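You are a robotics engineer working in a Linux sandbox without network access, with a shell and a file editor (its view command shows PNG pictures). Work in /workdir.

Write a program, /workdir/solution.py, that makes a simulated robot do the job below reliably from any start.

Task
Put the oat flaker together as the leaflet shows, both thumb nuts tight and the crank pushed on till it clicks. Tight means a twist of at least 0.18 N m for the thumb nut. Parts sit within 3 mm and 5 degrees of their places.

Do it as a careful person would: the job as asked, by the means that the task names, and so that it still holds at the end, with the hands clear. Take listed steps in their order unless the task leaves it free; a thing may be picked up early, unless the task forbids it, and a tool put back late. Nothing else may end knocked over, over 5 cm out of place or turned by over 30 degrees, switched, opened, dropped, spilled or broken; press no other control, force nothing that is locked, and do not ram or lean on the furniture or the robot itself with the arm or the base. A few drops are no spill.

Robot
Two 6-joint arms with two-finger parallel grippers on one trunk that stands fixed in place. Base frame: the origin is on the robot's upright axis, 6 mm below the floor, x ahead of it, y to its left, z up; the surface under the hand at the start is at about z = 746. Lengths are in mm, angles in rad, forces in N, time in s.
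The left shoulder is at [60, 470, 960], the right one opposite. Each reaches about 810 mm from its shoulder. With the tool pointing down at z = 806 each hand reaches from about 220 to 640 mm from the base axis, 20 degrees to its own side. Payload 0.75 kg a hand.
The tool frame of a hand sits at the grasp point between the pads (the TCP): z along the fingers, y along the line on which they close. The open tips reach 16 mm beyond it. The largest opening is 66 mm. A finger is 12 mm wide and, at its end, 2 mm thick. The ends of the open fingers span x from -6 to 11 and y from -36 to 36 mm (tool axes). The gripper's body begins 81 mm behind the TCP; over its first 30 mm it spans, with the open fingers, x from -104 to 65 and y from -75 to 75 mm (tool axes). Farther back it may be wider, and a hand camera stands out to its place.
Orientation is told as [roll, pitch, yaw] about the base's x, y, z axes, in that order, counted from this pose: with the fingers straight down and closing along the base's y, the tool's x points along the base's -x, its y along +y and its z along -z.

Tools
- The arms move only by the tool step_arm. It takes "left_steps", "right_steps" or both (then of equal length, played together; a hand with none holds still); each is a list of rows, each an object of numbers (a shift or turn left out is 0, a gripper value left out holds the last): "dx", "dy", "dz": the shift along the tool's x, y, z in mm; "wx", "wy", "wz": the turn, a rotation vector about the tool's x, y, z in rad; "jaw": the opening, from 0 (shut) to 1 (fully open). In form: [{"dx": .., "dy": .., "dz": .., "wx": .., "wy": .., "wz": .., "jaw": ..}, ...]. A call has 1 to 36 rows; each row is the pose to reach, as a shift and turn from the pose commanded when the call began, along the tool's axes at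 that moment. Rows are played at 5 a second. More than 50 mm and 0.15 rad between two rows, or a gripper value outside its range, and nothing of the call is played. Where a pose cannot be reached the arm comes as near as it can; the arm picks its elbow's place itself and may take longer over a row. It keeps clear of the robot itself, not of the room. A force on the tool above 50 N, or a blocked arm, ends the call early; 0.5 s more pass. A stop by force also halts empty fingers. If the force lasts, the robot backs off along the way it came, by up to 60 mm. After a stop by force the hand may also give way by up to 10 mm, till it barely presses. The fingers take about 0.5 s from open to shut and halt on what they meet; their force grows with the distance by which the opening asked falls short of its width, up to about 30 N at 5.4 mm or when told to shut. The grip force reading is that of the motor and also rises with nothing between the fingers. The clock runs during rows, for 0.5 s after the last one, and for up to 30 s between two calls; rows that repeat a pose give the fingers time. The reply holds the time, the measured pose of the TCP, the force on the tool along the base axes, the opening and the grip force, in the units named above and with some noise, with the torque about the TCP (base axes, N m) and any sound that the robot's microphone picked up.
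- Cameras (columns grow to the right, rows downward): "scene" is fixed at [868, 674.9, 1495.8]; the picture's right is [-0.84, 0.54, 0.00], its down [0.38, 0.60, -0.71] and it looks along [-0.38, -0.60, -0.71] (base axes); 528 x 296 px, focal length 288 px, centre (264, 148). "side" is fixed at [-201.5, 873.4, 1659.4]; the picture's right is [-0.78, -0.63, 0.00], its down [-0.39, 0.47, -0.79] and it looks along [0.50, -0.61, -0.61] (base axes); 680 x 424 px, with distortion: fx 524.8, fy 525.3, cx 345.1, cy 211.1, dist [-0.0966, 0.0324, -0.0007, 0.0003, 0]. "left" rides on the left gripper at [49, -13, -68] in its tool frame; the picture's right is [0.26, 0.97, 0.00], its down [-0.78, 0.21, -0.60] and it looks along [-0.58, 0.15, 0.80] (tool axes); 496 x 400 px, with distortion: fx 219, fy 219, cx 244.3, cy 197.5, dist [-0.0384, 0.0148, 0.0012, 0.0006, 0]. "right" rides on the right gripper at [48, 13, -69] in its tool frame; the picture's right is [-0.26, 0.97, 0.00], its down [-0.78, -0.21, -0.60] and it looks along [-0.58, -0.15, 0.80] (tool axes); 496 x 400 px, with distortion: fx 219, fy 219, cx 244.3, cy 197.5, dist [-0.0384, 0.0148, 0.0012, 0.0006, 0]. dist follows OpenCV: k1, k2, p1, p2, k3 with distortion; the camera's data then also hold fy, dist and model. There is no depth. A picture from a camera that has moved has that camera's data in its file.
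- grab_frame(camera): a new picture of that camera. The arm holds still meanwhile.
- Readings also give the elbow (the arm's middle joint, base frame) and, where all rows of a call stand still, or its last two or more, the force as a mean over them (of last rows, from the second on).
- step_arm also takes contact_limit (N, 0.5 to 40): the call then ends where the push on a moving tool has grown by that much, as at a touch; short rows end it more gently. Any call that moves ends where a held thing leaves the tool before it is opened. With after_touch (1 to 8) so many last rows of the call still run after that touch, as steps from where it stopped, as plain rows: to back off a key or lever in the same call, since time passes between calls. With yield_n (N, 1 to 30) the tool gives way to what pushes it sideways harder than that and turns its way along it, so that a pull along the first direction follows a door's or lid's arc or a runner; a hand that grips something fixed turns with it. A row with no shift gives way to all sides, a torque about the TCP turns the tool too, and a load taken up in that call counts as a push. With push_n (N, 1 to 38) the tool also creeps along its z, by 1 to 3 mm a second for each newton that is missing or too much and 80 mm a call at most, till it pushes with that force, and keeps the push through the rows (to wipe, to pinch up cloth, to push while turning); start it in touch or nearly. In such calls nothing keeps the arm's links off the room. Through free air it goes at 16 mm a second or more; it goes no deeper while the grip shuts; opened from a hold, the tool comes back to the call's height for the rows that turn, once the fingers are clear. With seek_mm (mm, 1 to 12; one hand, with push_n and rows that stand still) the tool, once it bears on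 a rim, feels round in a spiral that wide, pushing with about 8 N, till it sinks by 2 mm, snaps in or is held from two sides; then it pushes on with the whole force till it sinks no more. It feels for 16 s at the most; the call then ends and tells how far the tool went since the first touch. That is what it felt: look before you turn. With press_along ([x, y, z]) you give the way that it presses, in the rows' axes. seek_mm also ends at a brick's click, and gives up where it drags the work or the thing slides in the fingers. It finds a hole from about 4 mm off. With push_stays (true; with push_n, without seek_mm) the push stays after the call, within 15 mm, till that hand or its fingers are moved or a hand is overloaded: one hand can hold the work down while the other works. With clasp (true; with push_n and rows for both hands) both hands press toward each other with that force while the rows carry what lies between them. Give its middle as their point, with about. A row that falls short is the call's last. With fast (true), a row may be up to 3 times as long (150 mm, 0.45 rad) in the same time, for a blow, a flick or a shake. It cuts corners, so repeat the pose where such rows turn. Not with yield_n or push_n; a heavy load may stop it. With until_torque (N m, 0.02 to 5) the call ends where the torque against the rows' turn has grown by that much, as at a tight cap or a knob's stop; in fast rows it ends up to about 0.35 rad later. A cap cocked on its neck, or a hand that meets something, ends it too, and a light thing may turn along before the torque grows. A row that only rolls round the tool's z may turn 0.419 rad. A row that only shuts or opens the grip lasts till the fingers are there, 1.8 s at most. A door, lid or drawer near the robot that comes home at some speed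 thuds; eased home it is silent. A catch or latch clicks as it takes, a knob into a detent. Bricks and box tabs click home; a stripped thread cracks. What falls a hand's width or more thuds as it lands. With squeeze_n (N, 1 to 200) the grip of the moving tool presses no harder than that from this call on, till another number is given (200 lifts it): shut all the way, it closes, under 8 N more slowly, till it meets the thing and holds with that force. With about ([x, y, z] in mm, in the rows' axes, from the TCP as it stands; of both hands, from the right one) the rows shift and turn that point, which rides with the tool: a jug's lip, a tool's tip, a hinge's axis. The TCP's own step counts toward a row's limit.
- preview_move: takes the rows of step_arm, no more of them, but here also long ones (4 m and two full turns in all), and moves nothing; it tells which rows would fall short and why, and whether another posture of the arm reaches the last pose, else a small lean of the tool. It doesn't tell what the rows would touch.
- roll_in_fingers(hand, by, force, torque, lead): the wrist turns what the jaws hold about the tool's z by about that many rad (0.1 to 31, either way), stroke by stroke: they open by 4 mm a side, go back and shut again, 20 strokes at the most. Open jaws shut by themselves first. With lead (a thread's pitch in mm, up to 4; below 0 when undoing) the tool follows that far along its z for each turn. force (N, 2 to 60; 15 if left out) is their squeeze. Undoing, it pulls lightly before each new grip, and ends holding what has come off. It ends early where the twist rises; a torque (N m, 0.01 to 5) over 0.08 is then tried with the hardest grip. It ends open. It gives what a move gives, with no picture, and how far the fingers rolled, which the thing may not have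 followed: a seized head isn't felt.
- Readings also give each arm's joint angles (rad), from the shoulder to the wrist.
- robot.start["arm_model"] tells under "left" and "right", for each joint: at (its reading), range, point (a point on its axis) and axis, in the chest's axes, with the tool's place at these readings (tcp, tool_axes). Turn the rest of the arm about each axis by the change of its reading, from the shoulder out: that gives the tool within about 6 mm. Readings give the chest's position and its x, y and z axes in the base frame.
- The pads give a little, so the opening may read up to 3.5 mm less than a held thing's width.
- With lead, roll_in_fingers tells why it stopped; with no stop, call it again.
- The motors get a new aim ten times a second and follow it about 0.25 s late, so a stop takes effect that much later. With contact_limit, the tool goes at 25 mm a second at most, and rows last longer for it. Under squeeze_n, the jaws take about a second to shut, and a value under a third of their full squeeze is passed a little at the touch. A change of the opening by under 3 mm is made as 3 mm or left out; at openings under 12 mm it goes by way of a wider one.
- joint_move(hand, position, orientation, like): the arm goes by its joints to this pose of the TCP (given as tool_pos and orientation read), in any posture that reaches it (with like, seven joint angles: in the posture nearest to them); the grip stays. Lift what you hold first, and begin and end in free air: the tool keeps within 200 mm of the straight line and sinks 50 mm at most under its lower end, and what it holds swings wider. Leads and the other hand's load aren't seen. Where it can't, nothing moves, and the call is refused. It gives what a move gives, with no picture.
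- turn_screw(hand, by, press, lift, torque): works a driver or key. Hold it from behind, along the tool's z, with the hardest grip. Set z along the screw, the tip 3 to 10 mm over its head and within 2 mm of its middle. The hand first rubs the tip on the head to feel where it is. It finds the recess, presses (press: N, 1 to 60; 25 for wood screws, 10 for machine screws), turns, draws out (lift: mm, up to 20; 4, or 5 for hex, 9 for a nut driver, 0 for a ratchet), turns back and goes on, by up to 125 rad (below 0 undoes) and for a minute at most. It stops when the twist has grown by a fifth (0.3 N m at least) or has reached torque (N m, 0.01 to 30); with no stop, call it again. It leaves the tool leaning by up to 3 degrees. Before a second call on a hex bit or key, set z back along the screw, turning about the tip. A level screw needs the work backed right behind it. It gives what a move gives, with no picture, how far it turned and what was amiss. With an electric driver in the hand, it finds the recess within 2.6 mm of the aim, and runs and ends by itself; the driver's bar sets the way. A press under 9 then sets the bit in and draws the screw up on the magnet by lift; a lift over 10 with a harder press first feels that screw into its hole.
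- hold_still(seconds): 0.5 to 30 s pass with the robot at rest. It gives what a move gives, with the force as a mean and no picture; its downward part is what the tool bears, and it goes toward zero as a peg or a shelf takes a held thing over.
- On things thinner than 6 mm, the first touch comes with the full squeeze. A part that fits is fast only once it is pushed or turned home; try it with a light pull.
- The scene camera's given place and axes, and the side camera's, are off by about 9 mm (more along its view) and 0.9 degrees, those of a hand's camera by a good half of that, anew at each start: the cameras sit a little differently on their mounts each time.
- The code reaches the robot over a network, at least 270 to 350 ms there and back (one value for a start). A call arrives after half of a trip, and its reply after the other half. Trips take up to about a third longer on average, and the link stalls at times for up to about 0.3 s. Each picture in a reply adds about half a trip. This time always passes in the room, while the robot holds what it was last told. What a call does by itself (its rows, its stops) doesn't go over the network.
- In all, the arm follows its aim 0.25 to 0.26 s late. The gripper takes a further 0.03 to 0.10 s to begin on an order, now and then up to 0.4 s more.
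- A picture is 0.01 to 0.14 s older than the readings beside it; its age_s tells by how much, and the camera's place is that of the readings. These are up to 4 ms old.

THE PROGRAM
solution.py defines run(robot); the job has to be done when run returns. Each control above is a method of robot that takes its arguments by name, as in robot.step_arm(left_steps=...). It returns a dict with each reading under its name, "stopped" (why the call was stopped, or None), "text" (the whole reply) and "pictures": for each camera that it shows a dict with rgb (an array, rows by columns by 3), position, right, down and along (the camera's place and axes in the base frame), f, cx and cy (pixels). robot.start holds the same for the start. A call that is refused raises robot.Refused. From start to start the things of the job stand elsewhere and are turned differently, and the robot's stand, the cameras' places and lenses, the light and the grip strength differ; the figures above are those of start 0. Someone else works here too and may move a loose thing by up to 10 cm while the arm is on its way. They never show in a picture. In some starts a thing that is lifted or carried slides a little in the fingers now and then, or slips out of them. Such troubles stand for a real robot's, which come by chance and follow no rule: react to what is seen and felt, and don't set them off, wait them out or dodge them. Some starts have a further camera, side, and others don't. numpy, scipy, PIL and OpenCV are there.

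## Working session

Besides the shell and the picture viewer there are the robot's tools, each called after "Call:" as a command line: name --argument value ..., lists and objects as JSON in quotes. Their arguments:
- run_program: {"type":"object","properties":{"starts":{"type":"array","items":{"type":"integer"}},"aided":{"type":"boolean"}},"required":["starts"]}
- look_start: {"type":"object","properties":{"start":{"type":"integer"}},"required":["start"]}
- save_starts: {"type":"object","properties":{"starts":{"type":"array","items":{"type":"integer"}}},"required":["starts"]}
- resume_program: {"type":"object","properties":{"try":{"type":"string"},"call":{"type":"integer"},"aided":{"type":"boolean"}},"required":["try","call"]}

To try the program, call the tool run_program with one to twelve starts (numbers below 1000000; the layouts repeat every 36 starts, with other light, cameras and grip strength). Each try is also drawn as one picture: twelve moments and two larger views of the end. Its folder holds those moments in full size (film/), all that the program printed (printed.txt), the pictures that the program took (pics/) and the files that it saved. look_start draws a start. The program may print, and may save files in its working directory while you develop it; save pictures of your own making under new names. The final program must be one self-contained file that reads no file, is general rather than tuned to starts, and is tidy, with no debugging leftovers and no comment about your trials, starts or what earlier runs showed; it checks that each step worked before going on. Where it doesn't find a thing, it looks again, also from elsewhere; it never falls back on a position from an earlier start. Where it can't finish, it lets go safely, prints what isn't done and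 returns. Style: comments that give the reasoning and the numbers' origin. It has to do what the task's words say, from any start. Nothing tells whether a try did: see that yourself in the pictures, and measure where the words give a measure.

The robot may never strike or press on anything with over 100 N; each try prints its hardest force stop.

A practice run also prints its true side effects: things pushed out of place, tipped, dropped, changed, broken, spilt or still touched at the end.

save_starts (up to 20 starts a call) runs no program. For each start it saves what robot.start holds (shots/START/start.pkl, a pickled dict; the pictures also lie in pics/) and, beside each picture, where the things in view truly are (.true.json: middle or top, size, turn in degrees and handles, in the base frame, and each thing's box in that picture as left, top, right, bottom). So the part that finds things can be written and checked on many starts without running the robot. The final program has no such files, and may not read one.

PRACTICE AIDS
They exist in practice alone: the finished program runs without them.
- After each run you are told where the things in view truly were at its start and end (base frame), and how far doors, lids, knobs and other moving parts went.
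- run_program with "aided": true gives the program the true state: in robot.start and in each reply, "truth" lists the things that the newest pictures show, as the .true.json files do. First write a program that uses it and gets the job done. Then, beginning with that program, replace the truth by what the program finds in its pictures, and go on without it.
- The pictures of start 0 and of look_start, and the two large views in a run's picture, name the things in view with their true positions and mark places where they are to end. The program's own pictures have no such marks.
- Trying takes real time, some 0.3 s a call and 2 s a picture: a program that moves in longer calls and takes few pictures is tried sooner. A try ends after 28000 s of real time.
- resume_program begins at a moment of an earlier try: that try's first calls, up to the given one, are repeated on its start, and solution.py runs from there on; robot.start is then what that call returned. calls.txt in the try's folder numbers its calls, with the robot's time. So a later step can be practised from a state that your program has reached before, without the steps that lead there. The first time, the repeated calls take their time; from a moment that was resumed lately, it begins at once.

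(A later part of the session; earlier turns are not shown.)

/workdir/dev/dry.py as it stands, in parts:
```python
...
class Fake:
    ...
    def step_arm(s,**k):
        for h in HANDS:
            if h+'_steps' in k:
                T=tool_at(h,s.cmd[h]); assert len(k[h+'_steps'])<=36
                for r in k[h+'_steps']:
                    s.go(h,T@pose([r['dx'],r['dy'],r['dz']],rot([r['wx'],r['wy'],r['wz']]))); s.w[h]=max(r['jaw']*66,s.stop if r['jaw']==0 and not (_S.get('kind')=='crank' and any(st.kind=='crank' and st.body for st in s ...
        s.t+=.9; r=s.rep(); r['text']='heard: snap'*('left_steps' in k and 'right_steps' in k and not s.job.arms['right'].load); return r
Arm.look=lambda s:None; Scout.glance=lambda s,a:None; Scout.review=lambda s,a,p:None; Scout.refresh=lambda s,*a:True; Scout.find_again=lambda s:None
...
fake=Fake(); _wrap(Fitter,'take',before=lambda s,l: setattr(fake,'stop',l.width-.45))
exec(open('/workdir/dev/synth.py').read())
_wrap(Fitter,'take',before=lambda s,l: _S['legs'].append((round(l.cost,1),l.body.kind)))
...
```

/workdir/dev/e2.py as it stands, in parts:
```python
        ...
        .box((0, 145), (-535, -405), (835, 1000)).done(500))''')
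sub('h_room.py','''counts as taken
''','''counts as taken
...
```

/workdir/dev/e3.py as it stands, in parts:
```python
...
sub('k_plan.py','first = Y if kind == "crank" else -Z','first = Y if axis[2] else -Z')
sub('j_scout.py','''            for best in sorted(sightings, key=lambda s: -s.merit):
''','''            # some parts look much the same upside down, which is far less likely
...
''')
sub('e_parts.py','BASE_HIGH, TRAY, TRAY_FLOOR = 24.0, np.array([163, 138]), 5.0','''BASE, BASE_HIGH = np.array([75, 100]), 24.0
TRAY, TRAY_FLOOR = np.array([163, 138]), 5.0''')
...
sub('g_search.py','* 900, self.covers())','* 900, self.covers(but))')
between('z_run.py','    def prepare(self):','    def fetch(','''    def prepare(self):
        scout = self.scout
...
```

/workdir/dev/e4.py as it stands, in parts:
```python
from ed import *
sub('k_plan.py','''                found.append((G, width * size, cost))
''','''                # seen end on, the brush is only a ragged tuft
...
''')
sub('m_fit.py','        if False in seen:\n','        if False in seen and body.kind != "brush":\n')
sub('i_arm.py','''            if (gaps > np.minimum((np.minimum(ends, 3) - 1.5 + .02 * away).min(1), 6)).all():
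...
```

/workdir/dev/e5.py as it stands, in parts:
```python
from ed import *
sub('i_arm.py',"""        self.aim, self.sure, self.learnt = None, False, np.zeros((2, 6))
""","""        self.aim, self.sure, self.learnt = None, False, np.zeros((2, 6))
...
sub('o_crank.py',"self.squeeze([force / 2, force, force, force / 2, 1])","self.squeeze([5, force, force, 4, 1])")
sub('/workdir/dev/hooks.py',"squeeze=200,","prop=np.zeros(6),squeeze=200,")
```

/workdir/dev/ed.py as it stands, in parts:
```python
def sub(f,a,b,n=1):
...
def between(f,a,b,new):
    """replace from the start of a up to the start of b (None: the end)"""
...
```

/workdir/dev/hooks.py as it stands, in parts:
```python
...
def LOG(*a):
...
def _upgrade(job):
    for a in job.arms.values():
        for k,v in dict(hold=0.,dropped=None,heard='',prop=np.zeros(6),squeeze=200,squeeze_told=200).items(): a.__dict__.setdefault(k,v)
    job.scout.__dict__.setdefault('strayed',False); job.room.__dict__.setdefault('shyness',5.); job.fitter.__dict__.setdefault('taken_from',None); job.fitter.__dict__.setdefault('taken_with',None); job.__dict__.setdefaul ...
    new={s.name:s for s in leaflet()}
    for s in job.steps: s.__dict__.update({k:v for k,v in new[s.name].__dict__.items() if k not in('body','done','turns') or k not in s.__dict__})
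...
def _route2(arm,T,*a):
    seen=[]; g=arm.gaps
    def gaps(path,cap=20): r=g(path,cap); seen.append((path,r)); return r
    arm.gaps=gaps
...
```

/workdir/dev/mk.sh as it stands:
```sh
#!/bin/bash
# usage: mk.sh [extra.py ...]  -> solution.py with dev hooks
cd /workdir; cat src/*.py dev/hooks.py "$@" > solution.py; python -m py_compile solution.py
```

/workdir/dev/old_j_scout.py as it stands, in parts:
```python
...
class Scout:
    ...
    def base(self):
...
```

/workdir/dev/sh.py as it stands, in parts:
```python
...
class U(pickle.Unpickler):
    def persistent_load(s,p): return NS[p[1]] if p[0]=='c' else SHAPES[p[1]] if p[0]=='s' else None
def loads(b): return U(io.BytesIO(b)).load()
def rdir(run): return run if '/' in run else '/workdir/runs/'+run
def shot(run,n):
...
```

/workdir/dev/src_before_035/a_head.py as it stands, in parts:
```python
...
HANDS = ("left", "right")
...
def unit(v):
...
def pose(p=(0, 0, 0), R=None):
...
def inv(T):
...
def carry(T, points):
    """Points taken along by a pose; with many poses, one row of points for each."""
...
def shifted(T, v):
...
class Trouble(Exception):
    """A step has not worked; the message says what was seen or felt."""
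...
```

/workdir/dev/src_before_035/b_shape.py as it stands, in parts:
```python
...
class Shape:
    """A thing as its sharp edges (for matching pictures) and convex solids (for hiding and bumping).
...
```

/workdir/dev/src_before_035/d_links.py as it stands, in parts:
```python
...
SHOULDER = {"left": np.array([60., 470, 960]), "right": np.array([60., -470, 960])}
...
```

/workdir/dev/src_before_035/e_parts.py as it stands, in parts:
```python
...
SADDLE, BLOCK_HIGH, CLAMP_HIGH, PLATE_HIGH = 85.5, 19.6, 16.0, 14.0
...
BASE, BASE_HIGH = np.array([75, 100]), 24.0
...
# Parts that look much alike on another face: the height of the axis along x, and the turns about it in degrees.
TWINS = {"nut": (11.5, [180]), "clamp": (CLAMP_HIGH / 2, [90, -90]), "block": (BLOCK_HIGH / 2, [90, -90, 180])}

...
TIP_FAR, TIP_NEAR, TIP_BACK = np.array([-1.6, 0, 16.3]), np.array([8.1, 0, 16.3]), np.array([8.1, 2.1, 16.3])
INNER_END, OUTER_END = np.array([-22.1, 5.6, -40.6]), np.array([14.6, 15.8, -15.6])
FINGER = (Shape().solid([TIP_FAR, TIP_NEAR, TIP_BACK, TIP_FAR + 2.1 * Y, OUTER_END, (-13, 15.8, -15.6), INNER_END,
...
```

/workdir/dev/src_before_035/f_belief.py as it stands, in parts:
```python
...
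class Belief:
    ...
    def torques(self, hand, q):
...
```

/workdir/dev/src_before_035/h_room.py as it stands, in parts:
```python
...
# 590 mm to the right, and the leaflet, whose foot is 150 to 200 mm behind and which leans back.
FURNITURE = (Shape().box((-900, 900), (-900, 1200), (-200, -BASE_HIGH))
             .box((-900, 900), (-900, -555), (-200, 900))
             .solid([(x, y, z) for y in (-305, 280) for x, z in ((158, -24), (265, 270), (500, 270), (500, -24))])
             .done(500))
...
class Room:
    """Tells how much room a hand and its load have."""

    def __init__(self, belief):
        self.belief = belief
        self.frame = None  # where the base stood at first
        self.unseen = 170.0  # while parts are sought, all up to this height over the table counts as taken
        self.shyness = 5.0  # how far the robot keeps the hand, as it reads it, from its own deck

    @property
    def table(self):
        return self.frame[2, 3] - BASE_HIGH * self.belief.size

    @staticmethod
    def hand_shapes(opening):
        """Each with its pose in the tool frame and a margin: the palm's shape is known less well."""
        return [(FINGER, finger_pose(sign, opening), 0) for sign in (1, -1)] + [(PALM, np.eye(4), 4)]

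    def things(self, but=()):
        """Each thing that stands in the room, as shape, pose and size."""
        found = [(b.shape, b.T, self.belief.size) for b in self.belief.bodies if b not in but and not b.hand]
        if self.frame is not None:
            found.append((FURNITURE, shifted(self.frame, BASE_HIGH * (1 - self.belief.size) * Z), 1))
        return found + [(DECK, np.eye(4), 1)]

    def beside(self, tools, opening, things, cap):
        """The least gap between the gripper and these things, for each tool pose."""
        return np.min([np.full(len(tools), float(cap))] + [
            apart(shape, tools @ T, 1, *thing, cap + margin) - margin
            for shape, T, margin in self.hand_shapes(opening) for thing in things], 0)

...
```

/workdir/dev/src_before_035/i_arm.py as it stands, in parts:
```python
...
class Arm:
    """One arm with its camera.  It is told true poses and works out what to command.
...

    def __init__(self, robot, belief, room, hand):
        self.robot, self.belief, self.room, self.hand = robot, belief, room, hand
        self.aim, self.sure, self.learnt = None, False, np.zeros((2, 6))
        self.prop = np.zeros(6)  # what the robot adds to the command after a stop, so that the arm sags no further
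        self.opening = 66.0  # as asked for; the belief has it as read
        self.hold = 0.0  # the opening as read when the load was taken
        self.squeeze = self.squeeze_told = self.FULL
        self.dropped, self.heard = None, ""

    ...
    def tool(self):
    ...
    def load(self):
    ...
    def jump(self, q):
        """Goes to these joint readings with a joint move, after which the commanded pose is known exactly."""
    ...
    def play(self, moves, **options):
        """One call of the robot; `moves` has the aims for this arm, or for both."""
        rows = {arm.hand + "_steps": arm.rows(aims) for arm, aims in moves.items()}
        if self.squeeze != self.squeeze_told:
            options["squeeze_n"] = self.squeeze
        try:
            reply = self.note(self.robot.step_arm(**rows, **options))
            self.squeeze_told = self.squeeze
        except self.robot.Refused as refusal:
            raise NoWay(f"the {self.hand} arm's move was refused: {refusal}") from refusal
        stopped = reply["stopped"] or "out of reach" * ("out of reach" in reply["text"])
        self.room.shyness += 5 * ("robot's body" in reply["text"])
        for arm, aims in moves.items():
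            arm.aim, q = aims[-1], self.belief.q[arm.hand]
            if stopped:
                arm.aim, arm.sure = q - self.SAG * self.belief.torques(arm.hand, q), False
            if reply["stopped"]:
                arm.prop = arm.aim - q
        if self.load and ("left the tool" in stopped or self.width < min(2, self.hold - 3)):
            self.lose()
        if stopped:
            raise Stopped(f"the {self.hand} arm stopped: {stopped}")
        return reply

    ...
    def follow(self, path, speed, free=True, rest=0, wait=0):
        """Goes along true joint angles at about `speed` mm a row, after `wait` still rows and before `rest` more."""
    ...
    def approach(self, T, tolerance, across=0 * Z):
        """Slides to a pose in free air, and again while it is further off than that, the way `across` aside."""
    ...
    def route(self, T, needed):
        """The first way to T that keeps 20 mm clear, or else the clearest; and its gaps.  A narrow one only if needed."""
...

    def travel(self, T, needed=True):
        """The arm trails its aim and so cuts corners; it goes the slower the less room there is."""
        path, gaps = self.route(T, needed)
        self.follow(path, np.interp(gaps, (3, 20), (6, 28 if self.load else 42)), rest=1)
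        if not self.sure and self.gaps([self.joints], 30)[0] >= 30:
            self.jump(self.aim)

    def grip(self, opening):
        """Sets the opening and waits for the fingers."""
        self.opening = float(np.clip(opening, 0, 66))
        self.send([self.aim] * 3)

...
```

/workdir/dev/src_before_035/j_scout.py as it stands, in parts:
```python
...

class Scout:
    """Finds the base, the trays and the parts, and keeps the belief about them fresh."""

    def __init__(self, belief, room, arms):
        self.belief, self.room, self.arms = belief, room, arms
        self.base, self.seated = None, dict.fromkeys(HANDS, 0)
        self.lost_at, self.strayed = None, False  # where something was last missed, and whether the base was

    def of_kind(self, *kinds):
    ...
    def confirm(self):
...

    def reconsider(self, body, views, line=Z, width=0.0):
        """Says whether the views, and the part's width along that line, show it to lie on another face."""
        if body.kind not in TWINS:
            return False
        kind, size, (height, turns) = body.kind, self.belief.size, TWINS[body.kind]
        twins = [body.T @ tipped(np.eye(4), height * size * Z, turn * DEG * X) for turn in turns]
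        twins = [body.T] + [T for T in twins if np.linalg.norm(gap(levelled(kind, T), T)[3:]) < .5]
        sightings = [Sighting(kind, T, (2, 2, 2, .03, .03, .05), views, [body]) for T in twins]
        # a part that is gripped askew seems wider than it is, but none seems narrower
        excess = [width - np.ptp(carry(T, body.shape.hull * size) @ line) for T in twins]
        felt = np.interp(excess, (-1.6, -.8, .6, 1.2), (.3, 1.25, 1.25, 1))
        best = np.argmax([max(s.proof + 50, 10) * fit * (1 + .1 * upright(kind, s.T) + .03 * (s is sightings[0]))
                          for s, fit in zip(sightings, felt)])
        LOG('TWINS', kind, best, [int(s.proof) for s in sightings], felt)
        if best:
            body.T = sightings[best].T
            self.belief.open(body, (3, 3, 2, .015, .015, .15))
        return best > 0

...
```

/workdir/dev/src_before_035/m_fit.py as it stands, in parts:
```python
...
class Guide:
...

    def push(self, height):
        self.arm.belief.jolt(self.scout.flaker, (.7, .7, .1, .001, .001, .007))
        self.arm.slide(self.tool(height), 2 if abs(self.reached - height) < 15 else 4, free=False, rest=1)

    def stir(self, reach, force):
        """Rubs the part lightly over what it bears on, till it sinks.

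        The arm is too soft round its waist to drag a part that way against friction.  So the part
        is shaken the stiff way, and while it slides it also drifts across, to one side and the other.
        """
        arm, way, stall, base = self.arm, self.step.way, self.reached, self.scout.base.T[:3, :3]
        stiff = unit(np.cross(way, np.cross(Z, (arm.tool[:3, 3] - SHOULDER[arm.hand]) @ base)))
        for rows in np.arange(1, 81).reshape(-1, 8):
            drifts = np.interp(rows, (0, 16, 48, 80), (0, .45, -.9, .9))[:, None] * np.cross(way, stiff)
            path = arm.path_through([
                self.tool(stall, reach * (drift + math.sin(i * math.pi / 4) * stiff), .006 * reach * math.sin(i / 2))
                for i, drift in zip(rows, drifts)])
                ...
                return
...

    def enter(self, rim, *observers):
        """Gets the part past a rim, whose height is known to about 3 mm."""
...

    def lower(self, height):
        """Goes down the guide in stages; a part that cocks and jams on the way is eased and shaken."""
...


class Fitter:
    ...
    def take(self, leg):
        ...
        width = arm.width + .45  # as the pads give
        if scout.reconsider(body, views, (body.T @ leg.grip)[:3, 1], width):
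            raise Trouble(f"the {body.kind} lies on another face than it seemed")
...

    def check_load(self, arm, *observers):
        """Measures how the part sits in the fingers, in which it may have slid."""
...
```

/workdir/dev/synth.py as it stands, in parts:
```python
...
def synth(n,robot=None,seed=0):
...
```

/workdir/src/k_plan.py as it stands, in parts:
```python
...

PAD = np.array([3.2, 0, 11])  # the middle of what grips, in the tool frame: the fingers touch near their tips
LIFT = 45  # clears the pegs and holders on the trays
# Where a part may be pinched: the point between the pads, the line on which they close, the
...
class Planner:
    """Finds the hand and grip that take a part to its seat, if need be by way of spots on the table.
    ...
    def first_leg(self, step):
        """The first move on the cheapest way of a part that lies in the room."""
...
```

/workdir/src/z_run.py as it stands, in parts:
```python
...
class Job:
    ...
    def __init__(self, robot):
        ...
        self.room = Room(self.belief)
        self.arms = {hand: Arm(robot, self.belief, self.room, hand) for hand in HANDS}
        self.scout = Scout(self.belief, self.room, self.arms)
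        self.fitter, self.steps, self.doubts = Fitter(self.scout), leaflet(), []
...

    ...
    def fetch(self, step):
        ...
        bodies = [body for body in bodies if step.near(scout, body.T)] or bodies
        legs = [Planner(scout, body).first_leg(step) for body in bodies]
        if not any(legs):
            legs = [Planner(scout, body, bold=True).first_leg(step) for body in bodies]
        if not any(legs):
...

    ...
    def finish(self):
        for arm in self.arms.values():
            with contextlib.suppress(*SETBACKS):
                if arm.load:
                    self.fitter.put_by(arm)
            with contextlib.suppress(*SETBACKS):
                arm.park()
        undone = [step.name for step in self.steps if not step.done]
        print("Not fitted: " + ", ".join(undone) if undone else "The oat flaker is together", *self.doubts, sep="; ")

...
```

```bash
cd /workdir/dev; cat > e1.py <<'E'
from ed import *
# 1: a stop resets both arms
sub('i_arm.py','''    def __init__(self, robot, belief, room, hand):
        self.robot, self.belief, self.room, self.hand = robot, belief, room, hand
''','''    def __init__(self, robot, belief, room, hand, arms):
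        self.robot, self.belief, self.room, self.hand, self.arms = robot, belief, room, hand, arms
''')
between('i_arm.py','''        for arm, aims in moves.items():
            arm.aim, q = aims[-1]''','''        if self.load and ("left the tool"''','''        for arm in self.arms.values():
            arm.aim, q = moves.get(arm, [arm.aim])[-1], self.belief.q[arm.hand]
            # a stop sets the commanded pose to the measured one, that of the idle arm too
            if reply["stopped"] or stopped and arm in moves:
                arm.aim, arm.sure = q - self.SAG * self.belief.torques(arm.hand, q), False
            if reply["stopped"]:
                arm.prop = arm.aim - q
''')
between('i_arm.py','''    def travel(self, T''','''    def grip(self''','''    def anchor(self):
        """Makes sure of the commanded pose again, if there is room for that."""
        if not self.sure and self.gaps([self.joints], 30)[0] >= 30:
            self.jump(self.aim)

    def travel(self, T, needed=True):
        """The arm trails its aim and so cuts corners; it goes the slower the less room there is."""
        self.anchor()
        path, gaps = self.route(T, needed)
        self.follow(path, np.interp(gaps, (3, 20), (6, 28 if self.load else 42)), rest=1)
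        self.anchor()

''')
sub('z_run.py','''        self.arms = {hand: Arm(robot, self.belief, self.room, hand) for hand in HANDS}
''','''        self.arms = {}
        for hand in HANDS:
            self.arms[hand] = Arm(robot, self.belief, self.room, hand, self.arms)
''')
# 2: the nut feels for the rod's top
sub('m_fit.py','''    def push(self, height):
''','''    @property
    def stiff(self):
        """The direction across the way in which the arm is stiffest: toward its shoulder, or up."""
        way, out = self.step.way, (self.arm.tool[:3, 3] - SHOULDER[self.arm.hand]) @ self.scout.base.T[:3, :3]
        return unit(np.cross(way, np.cross(Z, out)))

    def push(self, height):
''')
sub('m_fit.py','''        arm, way, stall, base = self.arm, self.step.way, self.reached, self.scout.base.T[:3, :3]
        stiff = unit(np.cross(way, np.cross(Z, (arm.tool[:3, 3] - SHOULDER[arm.hand]) @ base)))
''','''        arm, way, stall, stiff, base = self.arm, self.step.way, self.reached, self.stiff, self.scout.base.T[:3, :3]
''')
between('m_fit.py','''    def enter(self''','''    def lower(self''','''    def feel(self, rim):
        """The height of the rod's top, found by setting a nut down on it halfway between its hole and its edge."""
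        self.aside = 5.5 * self.stiff
        self.arm.approach(self.tool(rim + 5), 1.5, across=self.step.way)
        self.push(rim - 4.5)
        felt = self.reached
        self.push(felt + 5)
        self.aside = 0 * X
        LOG('FELT', '%.1f' % (felt - rim))
        return np.clip(felt, rim - 3.5, rim + 5)

    def enter(self, seen, *observers):
        """Gets the part past a rim, whose height is seen to about 3 mm.  For a nut's short way in, that is too rough."""
        depth = min(10, seen - self.step.drop + 2)
        for reach in (4, -4, 5.5, -5.5):
            self.aside = 0 * X
            self.arm.approach(self.tool(seen + 7), 3)
            self.fitter.check_load(self.arm, *observers)
            self.scout.confirm()
            rim = self.feel(seen) if self.step.kind == "nut" else seen
            self.arm.approach(self.tool(rim + 4), 1, across=self.step.way)
            self.push(rim - 5)
            stall = self.reached
            if stall > rim - 3:
                self.stir(reach, 2.5)
            second = rim - self.reached  #DEV
            self.push(rim - depth)
            LOG('ENTRY', self.step.name, (4, -4, 5.5, -5.5).index(reach), 'depth %.1f/%.1f/%.1f of %.1f aside %.1f' % (rim - stall, second, rim - self.reached, depth, np.linalg.norm(np.cross(self.place, self.step.way))))
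            sunk, astray = np.clip(stall, rim, rim + 4) - self.reached, np.linalg.norm(np.cross(self.place, self.step.way))
            if sunk > .45 * depth and astray < 8:
                return
            self.aside = self.place - self.reached * self.step.way
            self.push(rim + 7)
        raise Trouble(f"the {self.step.name} doesn't find its way in")

''')
# 4: the leaflet
sub('h_room.py','''        self.unseen = 170.0''','''        self.behind = 0.0  # how much further back than the least the leaflet is taken to stand
        self.unseen = 170.0''')
sub('h_room.py','''shifted(self.frame, BASE_HIGH * (1 - self.belief.size) * Z), 1))''','''self.frame @ pose((self.behind, 0, BASE_HIGH * (1 - self.belief.size))), 1))''')
sub('h_room.py','''    def beside(self''','''    def make_way(self, bodies):
        """Where these parts lie, the leaflet can't be."""
        backs = [carry(inv(self.frame) @ body.T, body.shape.hull)[:, 0].max() for body in bodies]
        self.behind = max([0] + [back + 25 - LEAFLET for back in backs])

    def beside(self''')
sub('h_room.py','''FURNITURE = (Shape()''','''LEAFLET = 158
FURNITURE = (Shape()''')
sub('h_room.py','((158, -24)','((LEAFLET, -24)')
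sub('z_run.py','''        legs = [Planner(scout, body).first_leg(step) for body in bodies]
        if not any(legs):
''','''        self.room.make_way([])
        legs = [Planner(scout, body).first_leg(step) for body in bodies]
        if not any(legs):
            self.room.make_way(bodies)
''')
# 5: the cup
sub('e_parts.py','''TWINS = {"nut": (11.5, [180]), "clamp": (CLAMP_HIGH / 2, [90, -90]), "block": (BLOCK_HIGH / 2, [90, -90, 180])}''','''TWINS = {"nut": (11.5, [180]), "cup": (26, [180]), "clamp": (CLAMP_HIGH / 2, [90, -90]),
         "block": (BLOCK_HIGH / 2, [90, -90, 180])}''')
sub('j_scout.py','''    def reconsider(self, body, views, line=Z, width=0.0):
        """Says whether the views, and the part's width along that line, show it to lie on another face."""''','''    def reconsider(self, body, views, tool=None, width=0.0):
        """Says whether the views, and the width that was felt with the tool there, show a part to lie on another face."""''')
between('j_scout.py','''        # a part that is gripped askew''','''        best = np.argmax([max(s.proof''','''        # a part that is gripped askew seems wider than it is, but none seems narrower
        excess = [0 if tool is None else width - girth(carry(T, body.shape.hull * size), tool) for T in twins]
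        felt = np.interp(excess, (-1.6, -.8, .6, 1.2), (.3, 1.25, 1.25, 1))
''')
sub('m_fit.py','''(body.T @ leg.grip)[:3, 1], width)''','''body.T @ leg.grip, width)''')
E
python e1.py; sed -n 1,145p ../src/b_shape.py | grep -n "hull\|def \|bones"; head -8 ../src/j_scout.py; grep -n "Arm(" *.py; cat synth.py | head -30
```

```text
12:    def __init__(self, spacing=1.5):
16:    def line(self, a, b, n1, n2, hole=0):
23:    def ring(self, centre, r, axis=Z, hole=0):
31:    def solid(self, points):
35:    def box(self, xs, ys, zs):
38:    def prism(self, outline, u, v, lo, hi):
49:    def lathe(self, profile, centre=(0, 0, 0), axis=Z):
58:    def done(self, coarse=5.0):
61:        hulls = [ConvexHull(c) for c in self.corners]
62:        planes = [np.unique(h.equations.round(5), axis=0) for h in hulls]
65:        self.hull = np.concatenate(self.corners)
66:        self.low, self.high = self.hull.min(0), self.hull.max(0)
68:        self.radius = np.linalg.norm(self.hull - self.middle, axis=1).max()
69:        bones = []
70:        for h in hulls:
75:                    bones.append(np.linspace(a, b, 2 + int(np.linalg.norm(b - a) / coarse)))
78:        bones = np.concatenate([self.hull, self.filling[:20]] + bones)
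79:        self.bones = bones[np.unique(np.round(bones / (.5 * coarse)), axis=0, return_index=True)[1]]
82:    def seen_from(self, eye):
109:    def hides(self, eye, points, grow=-.5):
124:    def distance(self, points):
129:    def nearest(self, points, cap):
138:def circle(axis, n):
144:def oblong(a, b):
# ---------------------------------------------------------------- seeing the work

# On which side of the base each kind of part is laid out, and how many there are.
KIT = {"side": ("left", 2), "plate": ("left", 1), "cup": ("left", 1), "clamp": ("left", 2), "block": ("left", 2),
       "nut": ("left", 2), "brush": ("left", 1), "lid": ("right", 1), "hopper": ("right", 1),
       "long roller": ("right", 1), "short roller": ("right", 1), "crank": ("right", 1)}


e1.py:30:sub('z_run.py','''        self.arms = {hand: Arm(robot, self.belief, self.room, hand) for hand in HANDS}
e1.py:33:            self.arms[hand] = Arm(robot, self.belief, self.room, hand, self.arms)
synth.py:7:    job=Job.__new__(Job); B=job.belief=Belief(); job.room=Room(B); job.arms={h:Arm(robot,B,job.room,h) for h in HANDS}; S=job.scout=Scout(B,job.room,job.arms)
# exec'd: synth(n, robot) -> a prepared Job from the true layout
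def synth(n,robot=None,seed=0):
    import json,glob
    rng=np.random.default_rng(1000*seed+n); th={}
    for f in glob.glob('/workdir/shots/%d/pics/*.true.json'%n):
        for t in json.load(open(f))['things']: th[t['name'],tuple(t['centre'])]=t
    job=Job.__new__(Job); B=job.belief=Belief(); job.room=Room(B); job.arms={h:Arm(robot,B,job.room,h) for h in HANDS}; S=job.scout=Scout(B,job.room,job.arms)
    job.fitter,job.steps,job.doubts=Fitter(S),leaflet(),[]
    k=B.x[B.slots['size']]=json.load(open('/workdir/dev/scales.json'))[n]*.9627
    for h,a in job.arms.items(): B.q[h]=joints_for(h,PARKED[h]); a.aim=B.q[h].copy(); a.sure=True; B.x[B.slots['zero',h]]=rng.normal(size=6)*[.015,.012,.012,.03,.03,.03]
    w=open('/workdir/dev/bases.txt').read().split('\n')[n].split(); table=float(w[-1]); sp=(1,1,1,.01,.01,.01)
    names={'flaker side':'side','bearing block':'block','bearing clamp':'clamp','flake cup':'cup','top plate':'plate','flaker brush':'brush','hopper lid':'lid','thumb nut':'nut'}
    for t in th.values():
        if t['name']=='flaker brush': table=t['foot_top_z'][0]-TRAY_FLOOR*k
    S.base=B.add(Body('base',level((float(w[2]),float(w[3]),table+BASE_HIGH*k),float(w[6])*DEG)),sp); job.room.frame=S.base.T; job.room.unseen=0
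    for t in th.values():
        kind=names.get(t['name'],t['name']); yaw=(t['yaw']+(180 if 'roller' in kind else 0 if kind=='crank' else 90))*DEG
        T=level((*t['centre'][:2],t['foot_top_z'][0]),yaw)@rests(kind,k)[0][0]
        if 'roller' in kind: T[2,3]=t['centre'][2]
        B.add(Body(kind,T),sp)
        if kind=='brush': B.add(Body('left tray',level((*t['centre'][:2],table),yaw)@pose(np.array([27,-22,0])*k)),sp)
        if kind=='short roller': ry=yaw
    h=S.of_kind('hopper')[0].T; B.add(Body('right tray',level((*h[:2,3],table),ry)@pose(np.array([-95,-72,0])*k)),sp)
    return job
```

```bash
cd /workdir/dev; cat > e2.py <<'E'
from ed import *
sub('j_scout.py','''class Scout:''','''def girth(corners, tool):
    """The width of the convex hull of these corners between the fingers, at the height of the pads."""
    across, up = corners @ tool[:3, 1], corners[:, 2] - carry(tool, PAD)[2]
    up -= np.clip(0, up.min() + 2, up.max() - 2)
    share = up[up > 0, None] / (up[up > 0, None] - up[up <= 0])
    return np.ptp(across[up > 0, None] * (1 - share) + across[up <= 0] * share)


class Scout:''')
sub('k_plan.py','''PAD = np.array([3.2, 0, 11])  # the middle of what grips, in the tool frame: the fingers touch near their tips
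''','')
sub('e_parts.py','''INNER_END, OUTER_END =''','''PAD = np.array([3.2, 0, 11])  # the middle of what grips: the fingers touch near their tips
INNER_END, OUTER_END =''')
sub('/workdir/dev/synth.py','job.arms={h:Arm(robot,B,job.room,h) for h in HANDS};','job.arms={}; job.arms.update({h:Arm(robot,B,job.room,h,job.arms) for h in HANDS});')
sub('/workdir/dev/hooks.py',"squeeze_told=200).items()","squeeze_told=200,arms=job.arms).items()")
sub('/workdir/dev/hooks.py',"job.room.__dict__.setdefault('shyness',5.);","job.room.__dict__.setdefault('shyness',5.); job.room.__dict__.setdefault('behind',0.);")
sub('/workdir/dev/sh.py',"def loads(b): return U(io.BytesIO(b)).load()","def loads(b):\n    j=U(io.BytesIO(b)).load(); j.room.__dict__.setdefault('behind',0.); return j")
sub('/workdir/dev/dry.py'," and not s.job.arms['right'].load); return r","); return r")
E
python e2.py; K='cup' python t36.py 035_start13 033_start{0,2,3,14,20,22,28,29} 035_start{4,5,7,9,11,12,15,17,19,21} 2>&1 | cut -c1-130;  K='clamp|block' python t36.py 035_start4 033_start{8,10,12,32} 2>&1 | cut -c1-140
```

```text
Traceback (most recent call last):
  File "/workdir/dev/t36.py", line 29, in <module>
    r=sc.reconsider(body,views,arm.tool[:3,1],w+.45)
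  File "/workdir/src/j_scout.py", line 260, in reconsider
    excess = [0 if tool is None else width - girth(carry(T, body.shape.hull * size), tool) for T in twins]
                                             ~~~~~^^^^^^^^^^^^^^^^^^^^^^^^^^^^^^^^^^^^^^^^
  File "/workdir/src/j_scout.py", line 11, in girth
    across, up = corners @ tool[:3, 1], corners[:, 2] - carry(tool, PAD)[2]
                           ~~~~^^^^^^^
IndexError: too many indices for array: array is 1-dimensional, but 2 were indexed
Traceback (most recent call last):
  File "/workdir/dev/t36.py", line 29, in <module>
    r=sc.reconsider(body,views,arm.tool[:3,1],w+.45)
  File "/workdir/src/j_scout.py", line 260, in reconsider
    excess = [0 if tool is None else width - girth(carry(T, body.shape.hull * size), tool) for T in twins]
                                             ~~~~~^^^^^^^^^^^^^^^^^^^^^^^^^^^^^^^^^^^^^^^^
  File "/workdir/src/j_scout.py", line 11, in girth
    across, up = corners @ tool[:3, 1], corners[:, 2] - carry(tool, PAD)[2]
                           ~~~~^^^^^^^
IndexError: too many indices for array: array is 1-dimensional, but 2 were indexed
```

```bash
cd /workdir/dev; sed -i 's/arm.tool\[:3,1\],w+.45/withdrawn(arm.tool,-22),w+.45/' t36.py; K='cup' python t36.py 035_start13 033_start{0,2,3,14,20,22,28,29} 035_start{4,5,7,9,11,12,15,17,19,21} 2>&1 | cut -c1-130;  K='clamp|block' python t36.py 035_start4 033_start{8,10,12,32} 2>&1 | cut -c1-140
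```

```text
start13 cup [26, 27] truth 0 was 179 -> 0 [211, 822] [0.3 1. ] w 50.7 <<<<
start13 cup [28, 29] truth 0 was 179 -> 2 [-7, 272] [0.3  1.05] w 50.2 <<<<
start13 cup [30, 31] truth 0 was 177 -> 0 [22, 159] [0.3  1.04] w 50.2 <<<<
start13 cup [32, 33] truth 0 was 179 -> 2 [45, 246] [0.3  1.25] w 49.9 <<<<
start13 cup [34, 35] truth 0 was 176 -> 2 [27, 258] [0.3 1. ] w 50.7 <<<<
start13 cup [36, 37] truth 0 was 180 -> 0 [349, 883] [0.3  1.02] w 50.2 <<<<
start13 cup [38, 39] truth 0 was 179 -> 2 [50, 226] [0.3  1.04] w 50.4 <<<<
start13 cup [40, 41] truth 0 was 180 -> 0 [210, 844] [0.3  1.24] w 50.1 <<<<
start0 cup [19, 20] truth 0 was 0 ->  [502, 190] [0.3 0.3] w 7.0 
start2 cup [22, 23] truth 0 was 0 ->  [436, 135] [0.3 0.3] w 7.3 
start3 cup [23, 24] truth 0 was 0 ->  [496, 166] [0.3 0.3] w 7.8 
start3 cup [28, 29] truth 0 was 1 ->  [533, 106] [1.13 1.  ] w 54.6 
start14 cup [19, 20] truth 0 was 0 ->  [507, 168] [0.3 0.3] w 9.0 
start20 cup [24, 25] truth 0 was 0 ->  [718, 302] [1.23 1.  ] w 53.9 
start22 cup [27, 28] truth 0 was 0 ->  [641, 251] [1.25 1.  ] w 55.2 
start22 cup [32, 33] truth 0 was 1 ->  [512, 108] [1.25 1.  ] w 54.9 
start28 cup [21, 22] truth 0 was 0 ->  [667, 287] [1.25 1.  ] w 54.0 
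start29 cup [20, 21] truth 0 was 0 ->  [716, 172] [1.11 1.  ] w 55.2 
start4 cup [24, 25] truth 0 was 0 ->  [679, 124] [1.25 1.  ] w 53.7 
start4 cup [29, 30] truth 0 was 1 ->  [591, 150] [1.25 1.  ] w 54.1 
start5 cup [19, 20] truth 0 was 0 ->  [646, 216] [1.21 1.  ] w 55.3 
start7 cup [19, 20] truth 0 was 0 ->  [795, 322] [1.08 1.  ] w 55.2 
start9 cup [29, 30] truth 0 was 0 ->  [590, 222] [1. 1.] w 55.5 
start11 cup [21, 22] truth 0 was 1 ->  [778, 313] [1.1 1. ] w 54.9 
start12 cup [20, 21] truth 0 was 0 ->  [696, 281] [1.25 1.  ] w 54.8 
start15 cup [21, 22] truth 0 was 1 ->  [556, 215] [0.3 0.3] w 7.2 
start15 cup [26, 27] truth 0 was 0 ->  [724, 310] [1.25 1.  ] w 54.2 
start17 cup [20, 21] truth 0 was 0 ->  [824, 339] [1.25 1.  ] w 54.0 
start19 cup [19, 20] truth 0 was 1 ->  [596, 232] [0.3 0.3] w 6.6 
start19 cup [32, 33] truth 0 was 0 ->  [725, 321] [1.25 1.  ] w 54.4 
start21 cup [20, 21] truth 11 was 11 ->  [590, 152] [1. 1.] w 54.6 
start4 block [69, 70] truth 0 was 0 ->  [431, 108, 200, 330] [1.25 0.3  0.3  1.25] w 17.7 
start4 block [74, 75] truth 0 was 0 ->  [400, 47, 7, 329] [1.25 0.3  0.3  1.25] w 17.9 
start4 block [81, 82] truth 0 was 1 ->  [327, 123, 105, 164] [1.25 0.3  0.3  1.25] w 17.9 
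start4 block [86, 87] truth 0 was 0 ->  [236, 75, 75, 195] [1.25 0.3  0.3  1.25] w 17.7 
start4 clamp [106, 107] truth 0 was 0 ->  [190, 98, 97] [1.25 1.   1.  ] w 17.9 
start4 clamp [111, 112] truth 0 was 1 ->  [344, 266, 266] [1.25 1.   1.  ] w 17.7 
start4 clamp [116, 117] truth 0 was 0 ->  [228, 110, 112] [1.25 1.   1.  ] w 17.7 
start4 clamp [121, 122] truth 0 was 0 ->  [274, 181, 182] [1.25 1.   1.  ] w 17.7 
start4 clamp [127, 128] truth 90 was 90 ->  [286, 136] [1.25 0.3 ] w 15.7 
start4 clamp [132, 133] truth 180 was 0 ->  [169, 71, 65] [1.25 1.   1.  ] w 17.7 
start8 block [44, 45] truth 0 was 0 ->  [338, 68, 85, 289] [1.25 0.3  0.3  1.25] w 17.9 
start8 block [50, 51] truth 0 was 0 ->  [417, 213, 158, 288] [1.25 0.3  0.3  1.25] w 17.7 
start8 block [55, 56] truth 0 was 0 ->  [255, 23, 104, 219] [1.25 0.32 0.32 1.25] w 17.9 
start8 clamp [73, 74] truth 0 was 0 ->  [230, 142, 136] [1.25 1.   1.  ] w 17.9 
start8 clamp [79, 80] truth 0 was 0 -> 93 [242, 131, 108] [0.3  1.25 1.25] w 15.8 <<<<
start8 clamp [84, 85] truth 90 was 3 -> 89 [174, 362, 354] [0.3 0.3 0.3] w 16.0 <<<<
start10 block [44, 45] truth 0 was 0 ->  [367, 196, 104, 273] [1.25 0.3  0.3  1.25] w 18.2 
start10 block [50, 51] truth 0 was 0 ->  [382, 160, 98, 300] [1.25 0.3  0.3  1.25] w 17.8 
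start10 block [55, 56] truth 0 was 0 ->  [377, 171, 170, 246] [1.25 0.39 0.39 1.25] w 18.2 
start10 clamp [98, 99] truth 0 was 0 ->  [261, 171, 167] [1.25 1.   1.  ] w 18.2 
start10 clamp [104, 105] truth 0 was 0 ->  [246, 82, 75] [1.25 1.   1.  ] w 18.2 
start10 clamp [109, 110] truth 0 was 1 -> 89 [297, 153, 153] [0.3  1.25 1.25] w 16.0 <<<<
start12 block [42, 43] truth 0 was 0 ->  [390, 101, 164, 324] [1.25 0.3  0.3  1.25] w 18.0 
start12 block [47, 48] truth 0 was 0 ->  [438, 137, 53, 321] [1.25 0.3  0.3  1.25] w 17.7 
start32 block [60, 61] truth 0 was 0 ->  [435, 170, 105, 358] [1.25 0.3  0.3  1.25] w 18.1 
start32 block [66, 67] truth 0 was 0 ->  [438, 51, 134, 337] [1.25 0.42 0.42 1.25] w 18.1 
start32 block [71, 72] truth 0 was 0 ->  [404, 67, 33, 313] [1.25 0.38 0.38 1.25] w 18.1 
start32 clamp [89, 90] truth 0 was 0 ->  [333, 167, 172] [1.25 1.   1.  ] w 18.1 
start32 clamp [96, 97] truth 0 was 0 ->  [284, 67, 49] [0.3 0.3 0.3] w 18.1 
start32 clamp [101, 102] truth 0 was 0 ->  [305, 195, 190] [1.25 1.   1.  ] w 18.1 
```

```bash
cd /workdir; dev/mk.sh; cd dev; (python dry.py 1 4 7 12 15 > /tmp/d1.txt 2>&1 &  python dry.py 13 17 19 21 0 > /tmp/d2.txt 2>&1; wait); cat /tmp/d1.txt /tmp/d2.txt | cut -c1-200
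```

```text
1 ok calls 647 sim 1902 cpu 36 legs 19 []  
4 ok calls 694 sim 2037 cpu 47 legs 25 []  
7 ok calls 624 sim 1881 cpu 40 legs 19 []  
12 ok calls 636 sim 1879 cpu 37 legs 18 []  
15 ok calls 645 sim 1881 cpu 40 legs 20 []  
13 ok calls 644 sim 1884 cpu 37 legs 20 []  
17 ok calls 630 sim 1823 cpu 39 legs 18 []  
19 ok calls 642 sim 1894 cpu 44 legs 19 []  
21 ok calls 690 sim 2040 cpu 41 legs 20 [(7.4, 'clamp')]  
0 ok calls 672 sim 1987 cpu 36 legs 20 []  
```

Call:
run_program --starts '[16,18,23,24,25,26,27,30,31,33,34,35]' --aided true

```text
start 16: the simulator could not run this start; take another

start 18: the simulator could not run this start; take another

start 23: the simulator could not run this start; take another

start 24: the simulator could not run this start; take another

start 25: the simulator could not run this start; take another

start 26: the simulator could not run this start; take another

start 27: the simulator could not run this start; take another

start 30: the simulator could not run this start; take another

start 31: the simulator could not run this start; take another

start 33: the simulator could not run this start; take another

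start 34: the simulator could not run this start; take another

start 35: the simulator could not run this start; take another
```

```bash
cd /workdir; ls runs | tail -15; df -h . /tmp | cat; du -sh runs; free -m; wc solution.py; for d in runs/036*; do ls -la $d; break; done
```

```text
034_start25
034_start29
034_start3
035_start1
035_start11
035_start12
035_start13
035_start15
035_start17
035_start19
035_start21
035_start4
035_start5
035_start7
035_start9
Filesystem      Size  Used Avail Use% Mounted on
/dev/vda        252G   12G   70G  15% /
/dev/vda        252G   12G   70G  15% /
10G	runs
               total        used        free      shared  buff/cache   available
Mem:            3984         388        3389          13         472        3596
Swap:              0           0           0
  2872  19000 149659 solution.pyls: cannot access 'runs/036*': No such file or directory
```

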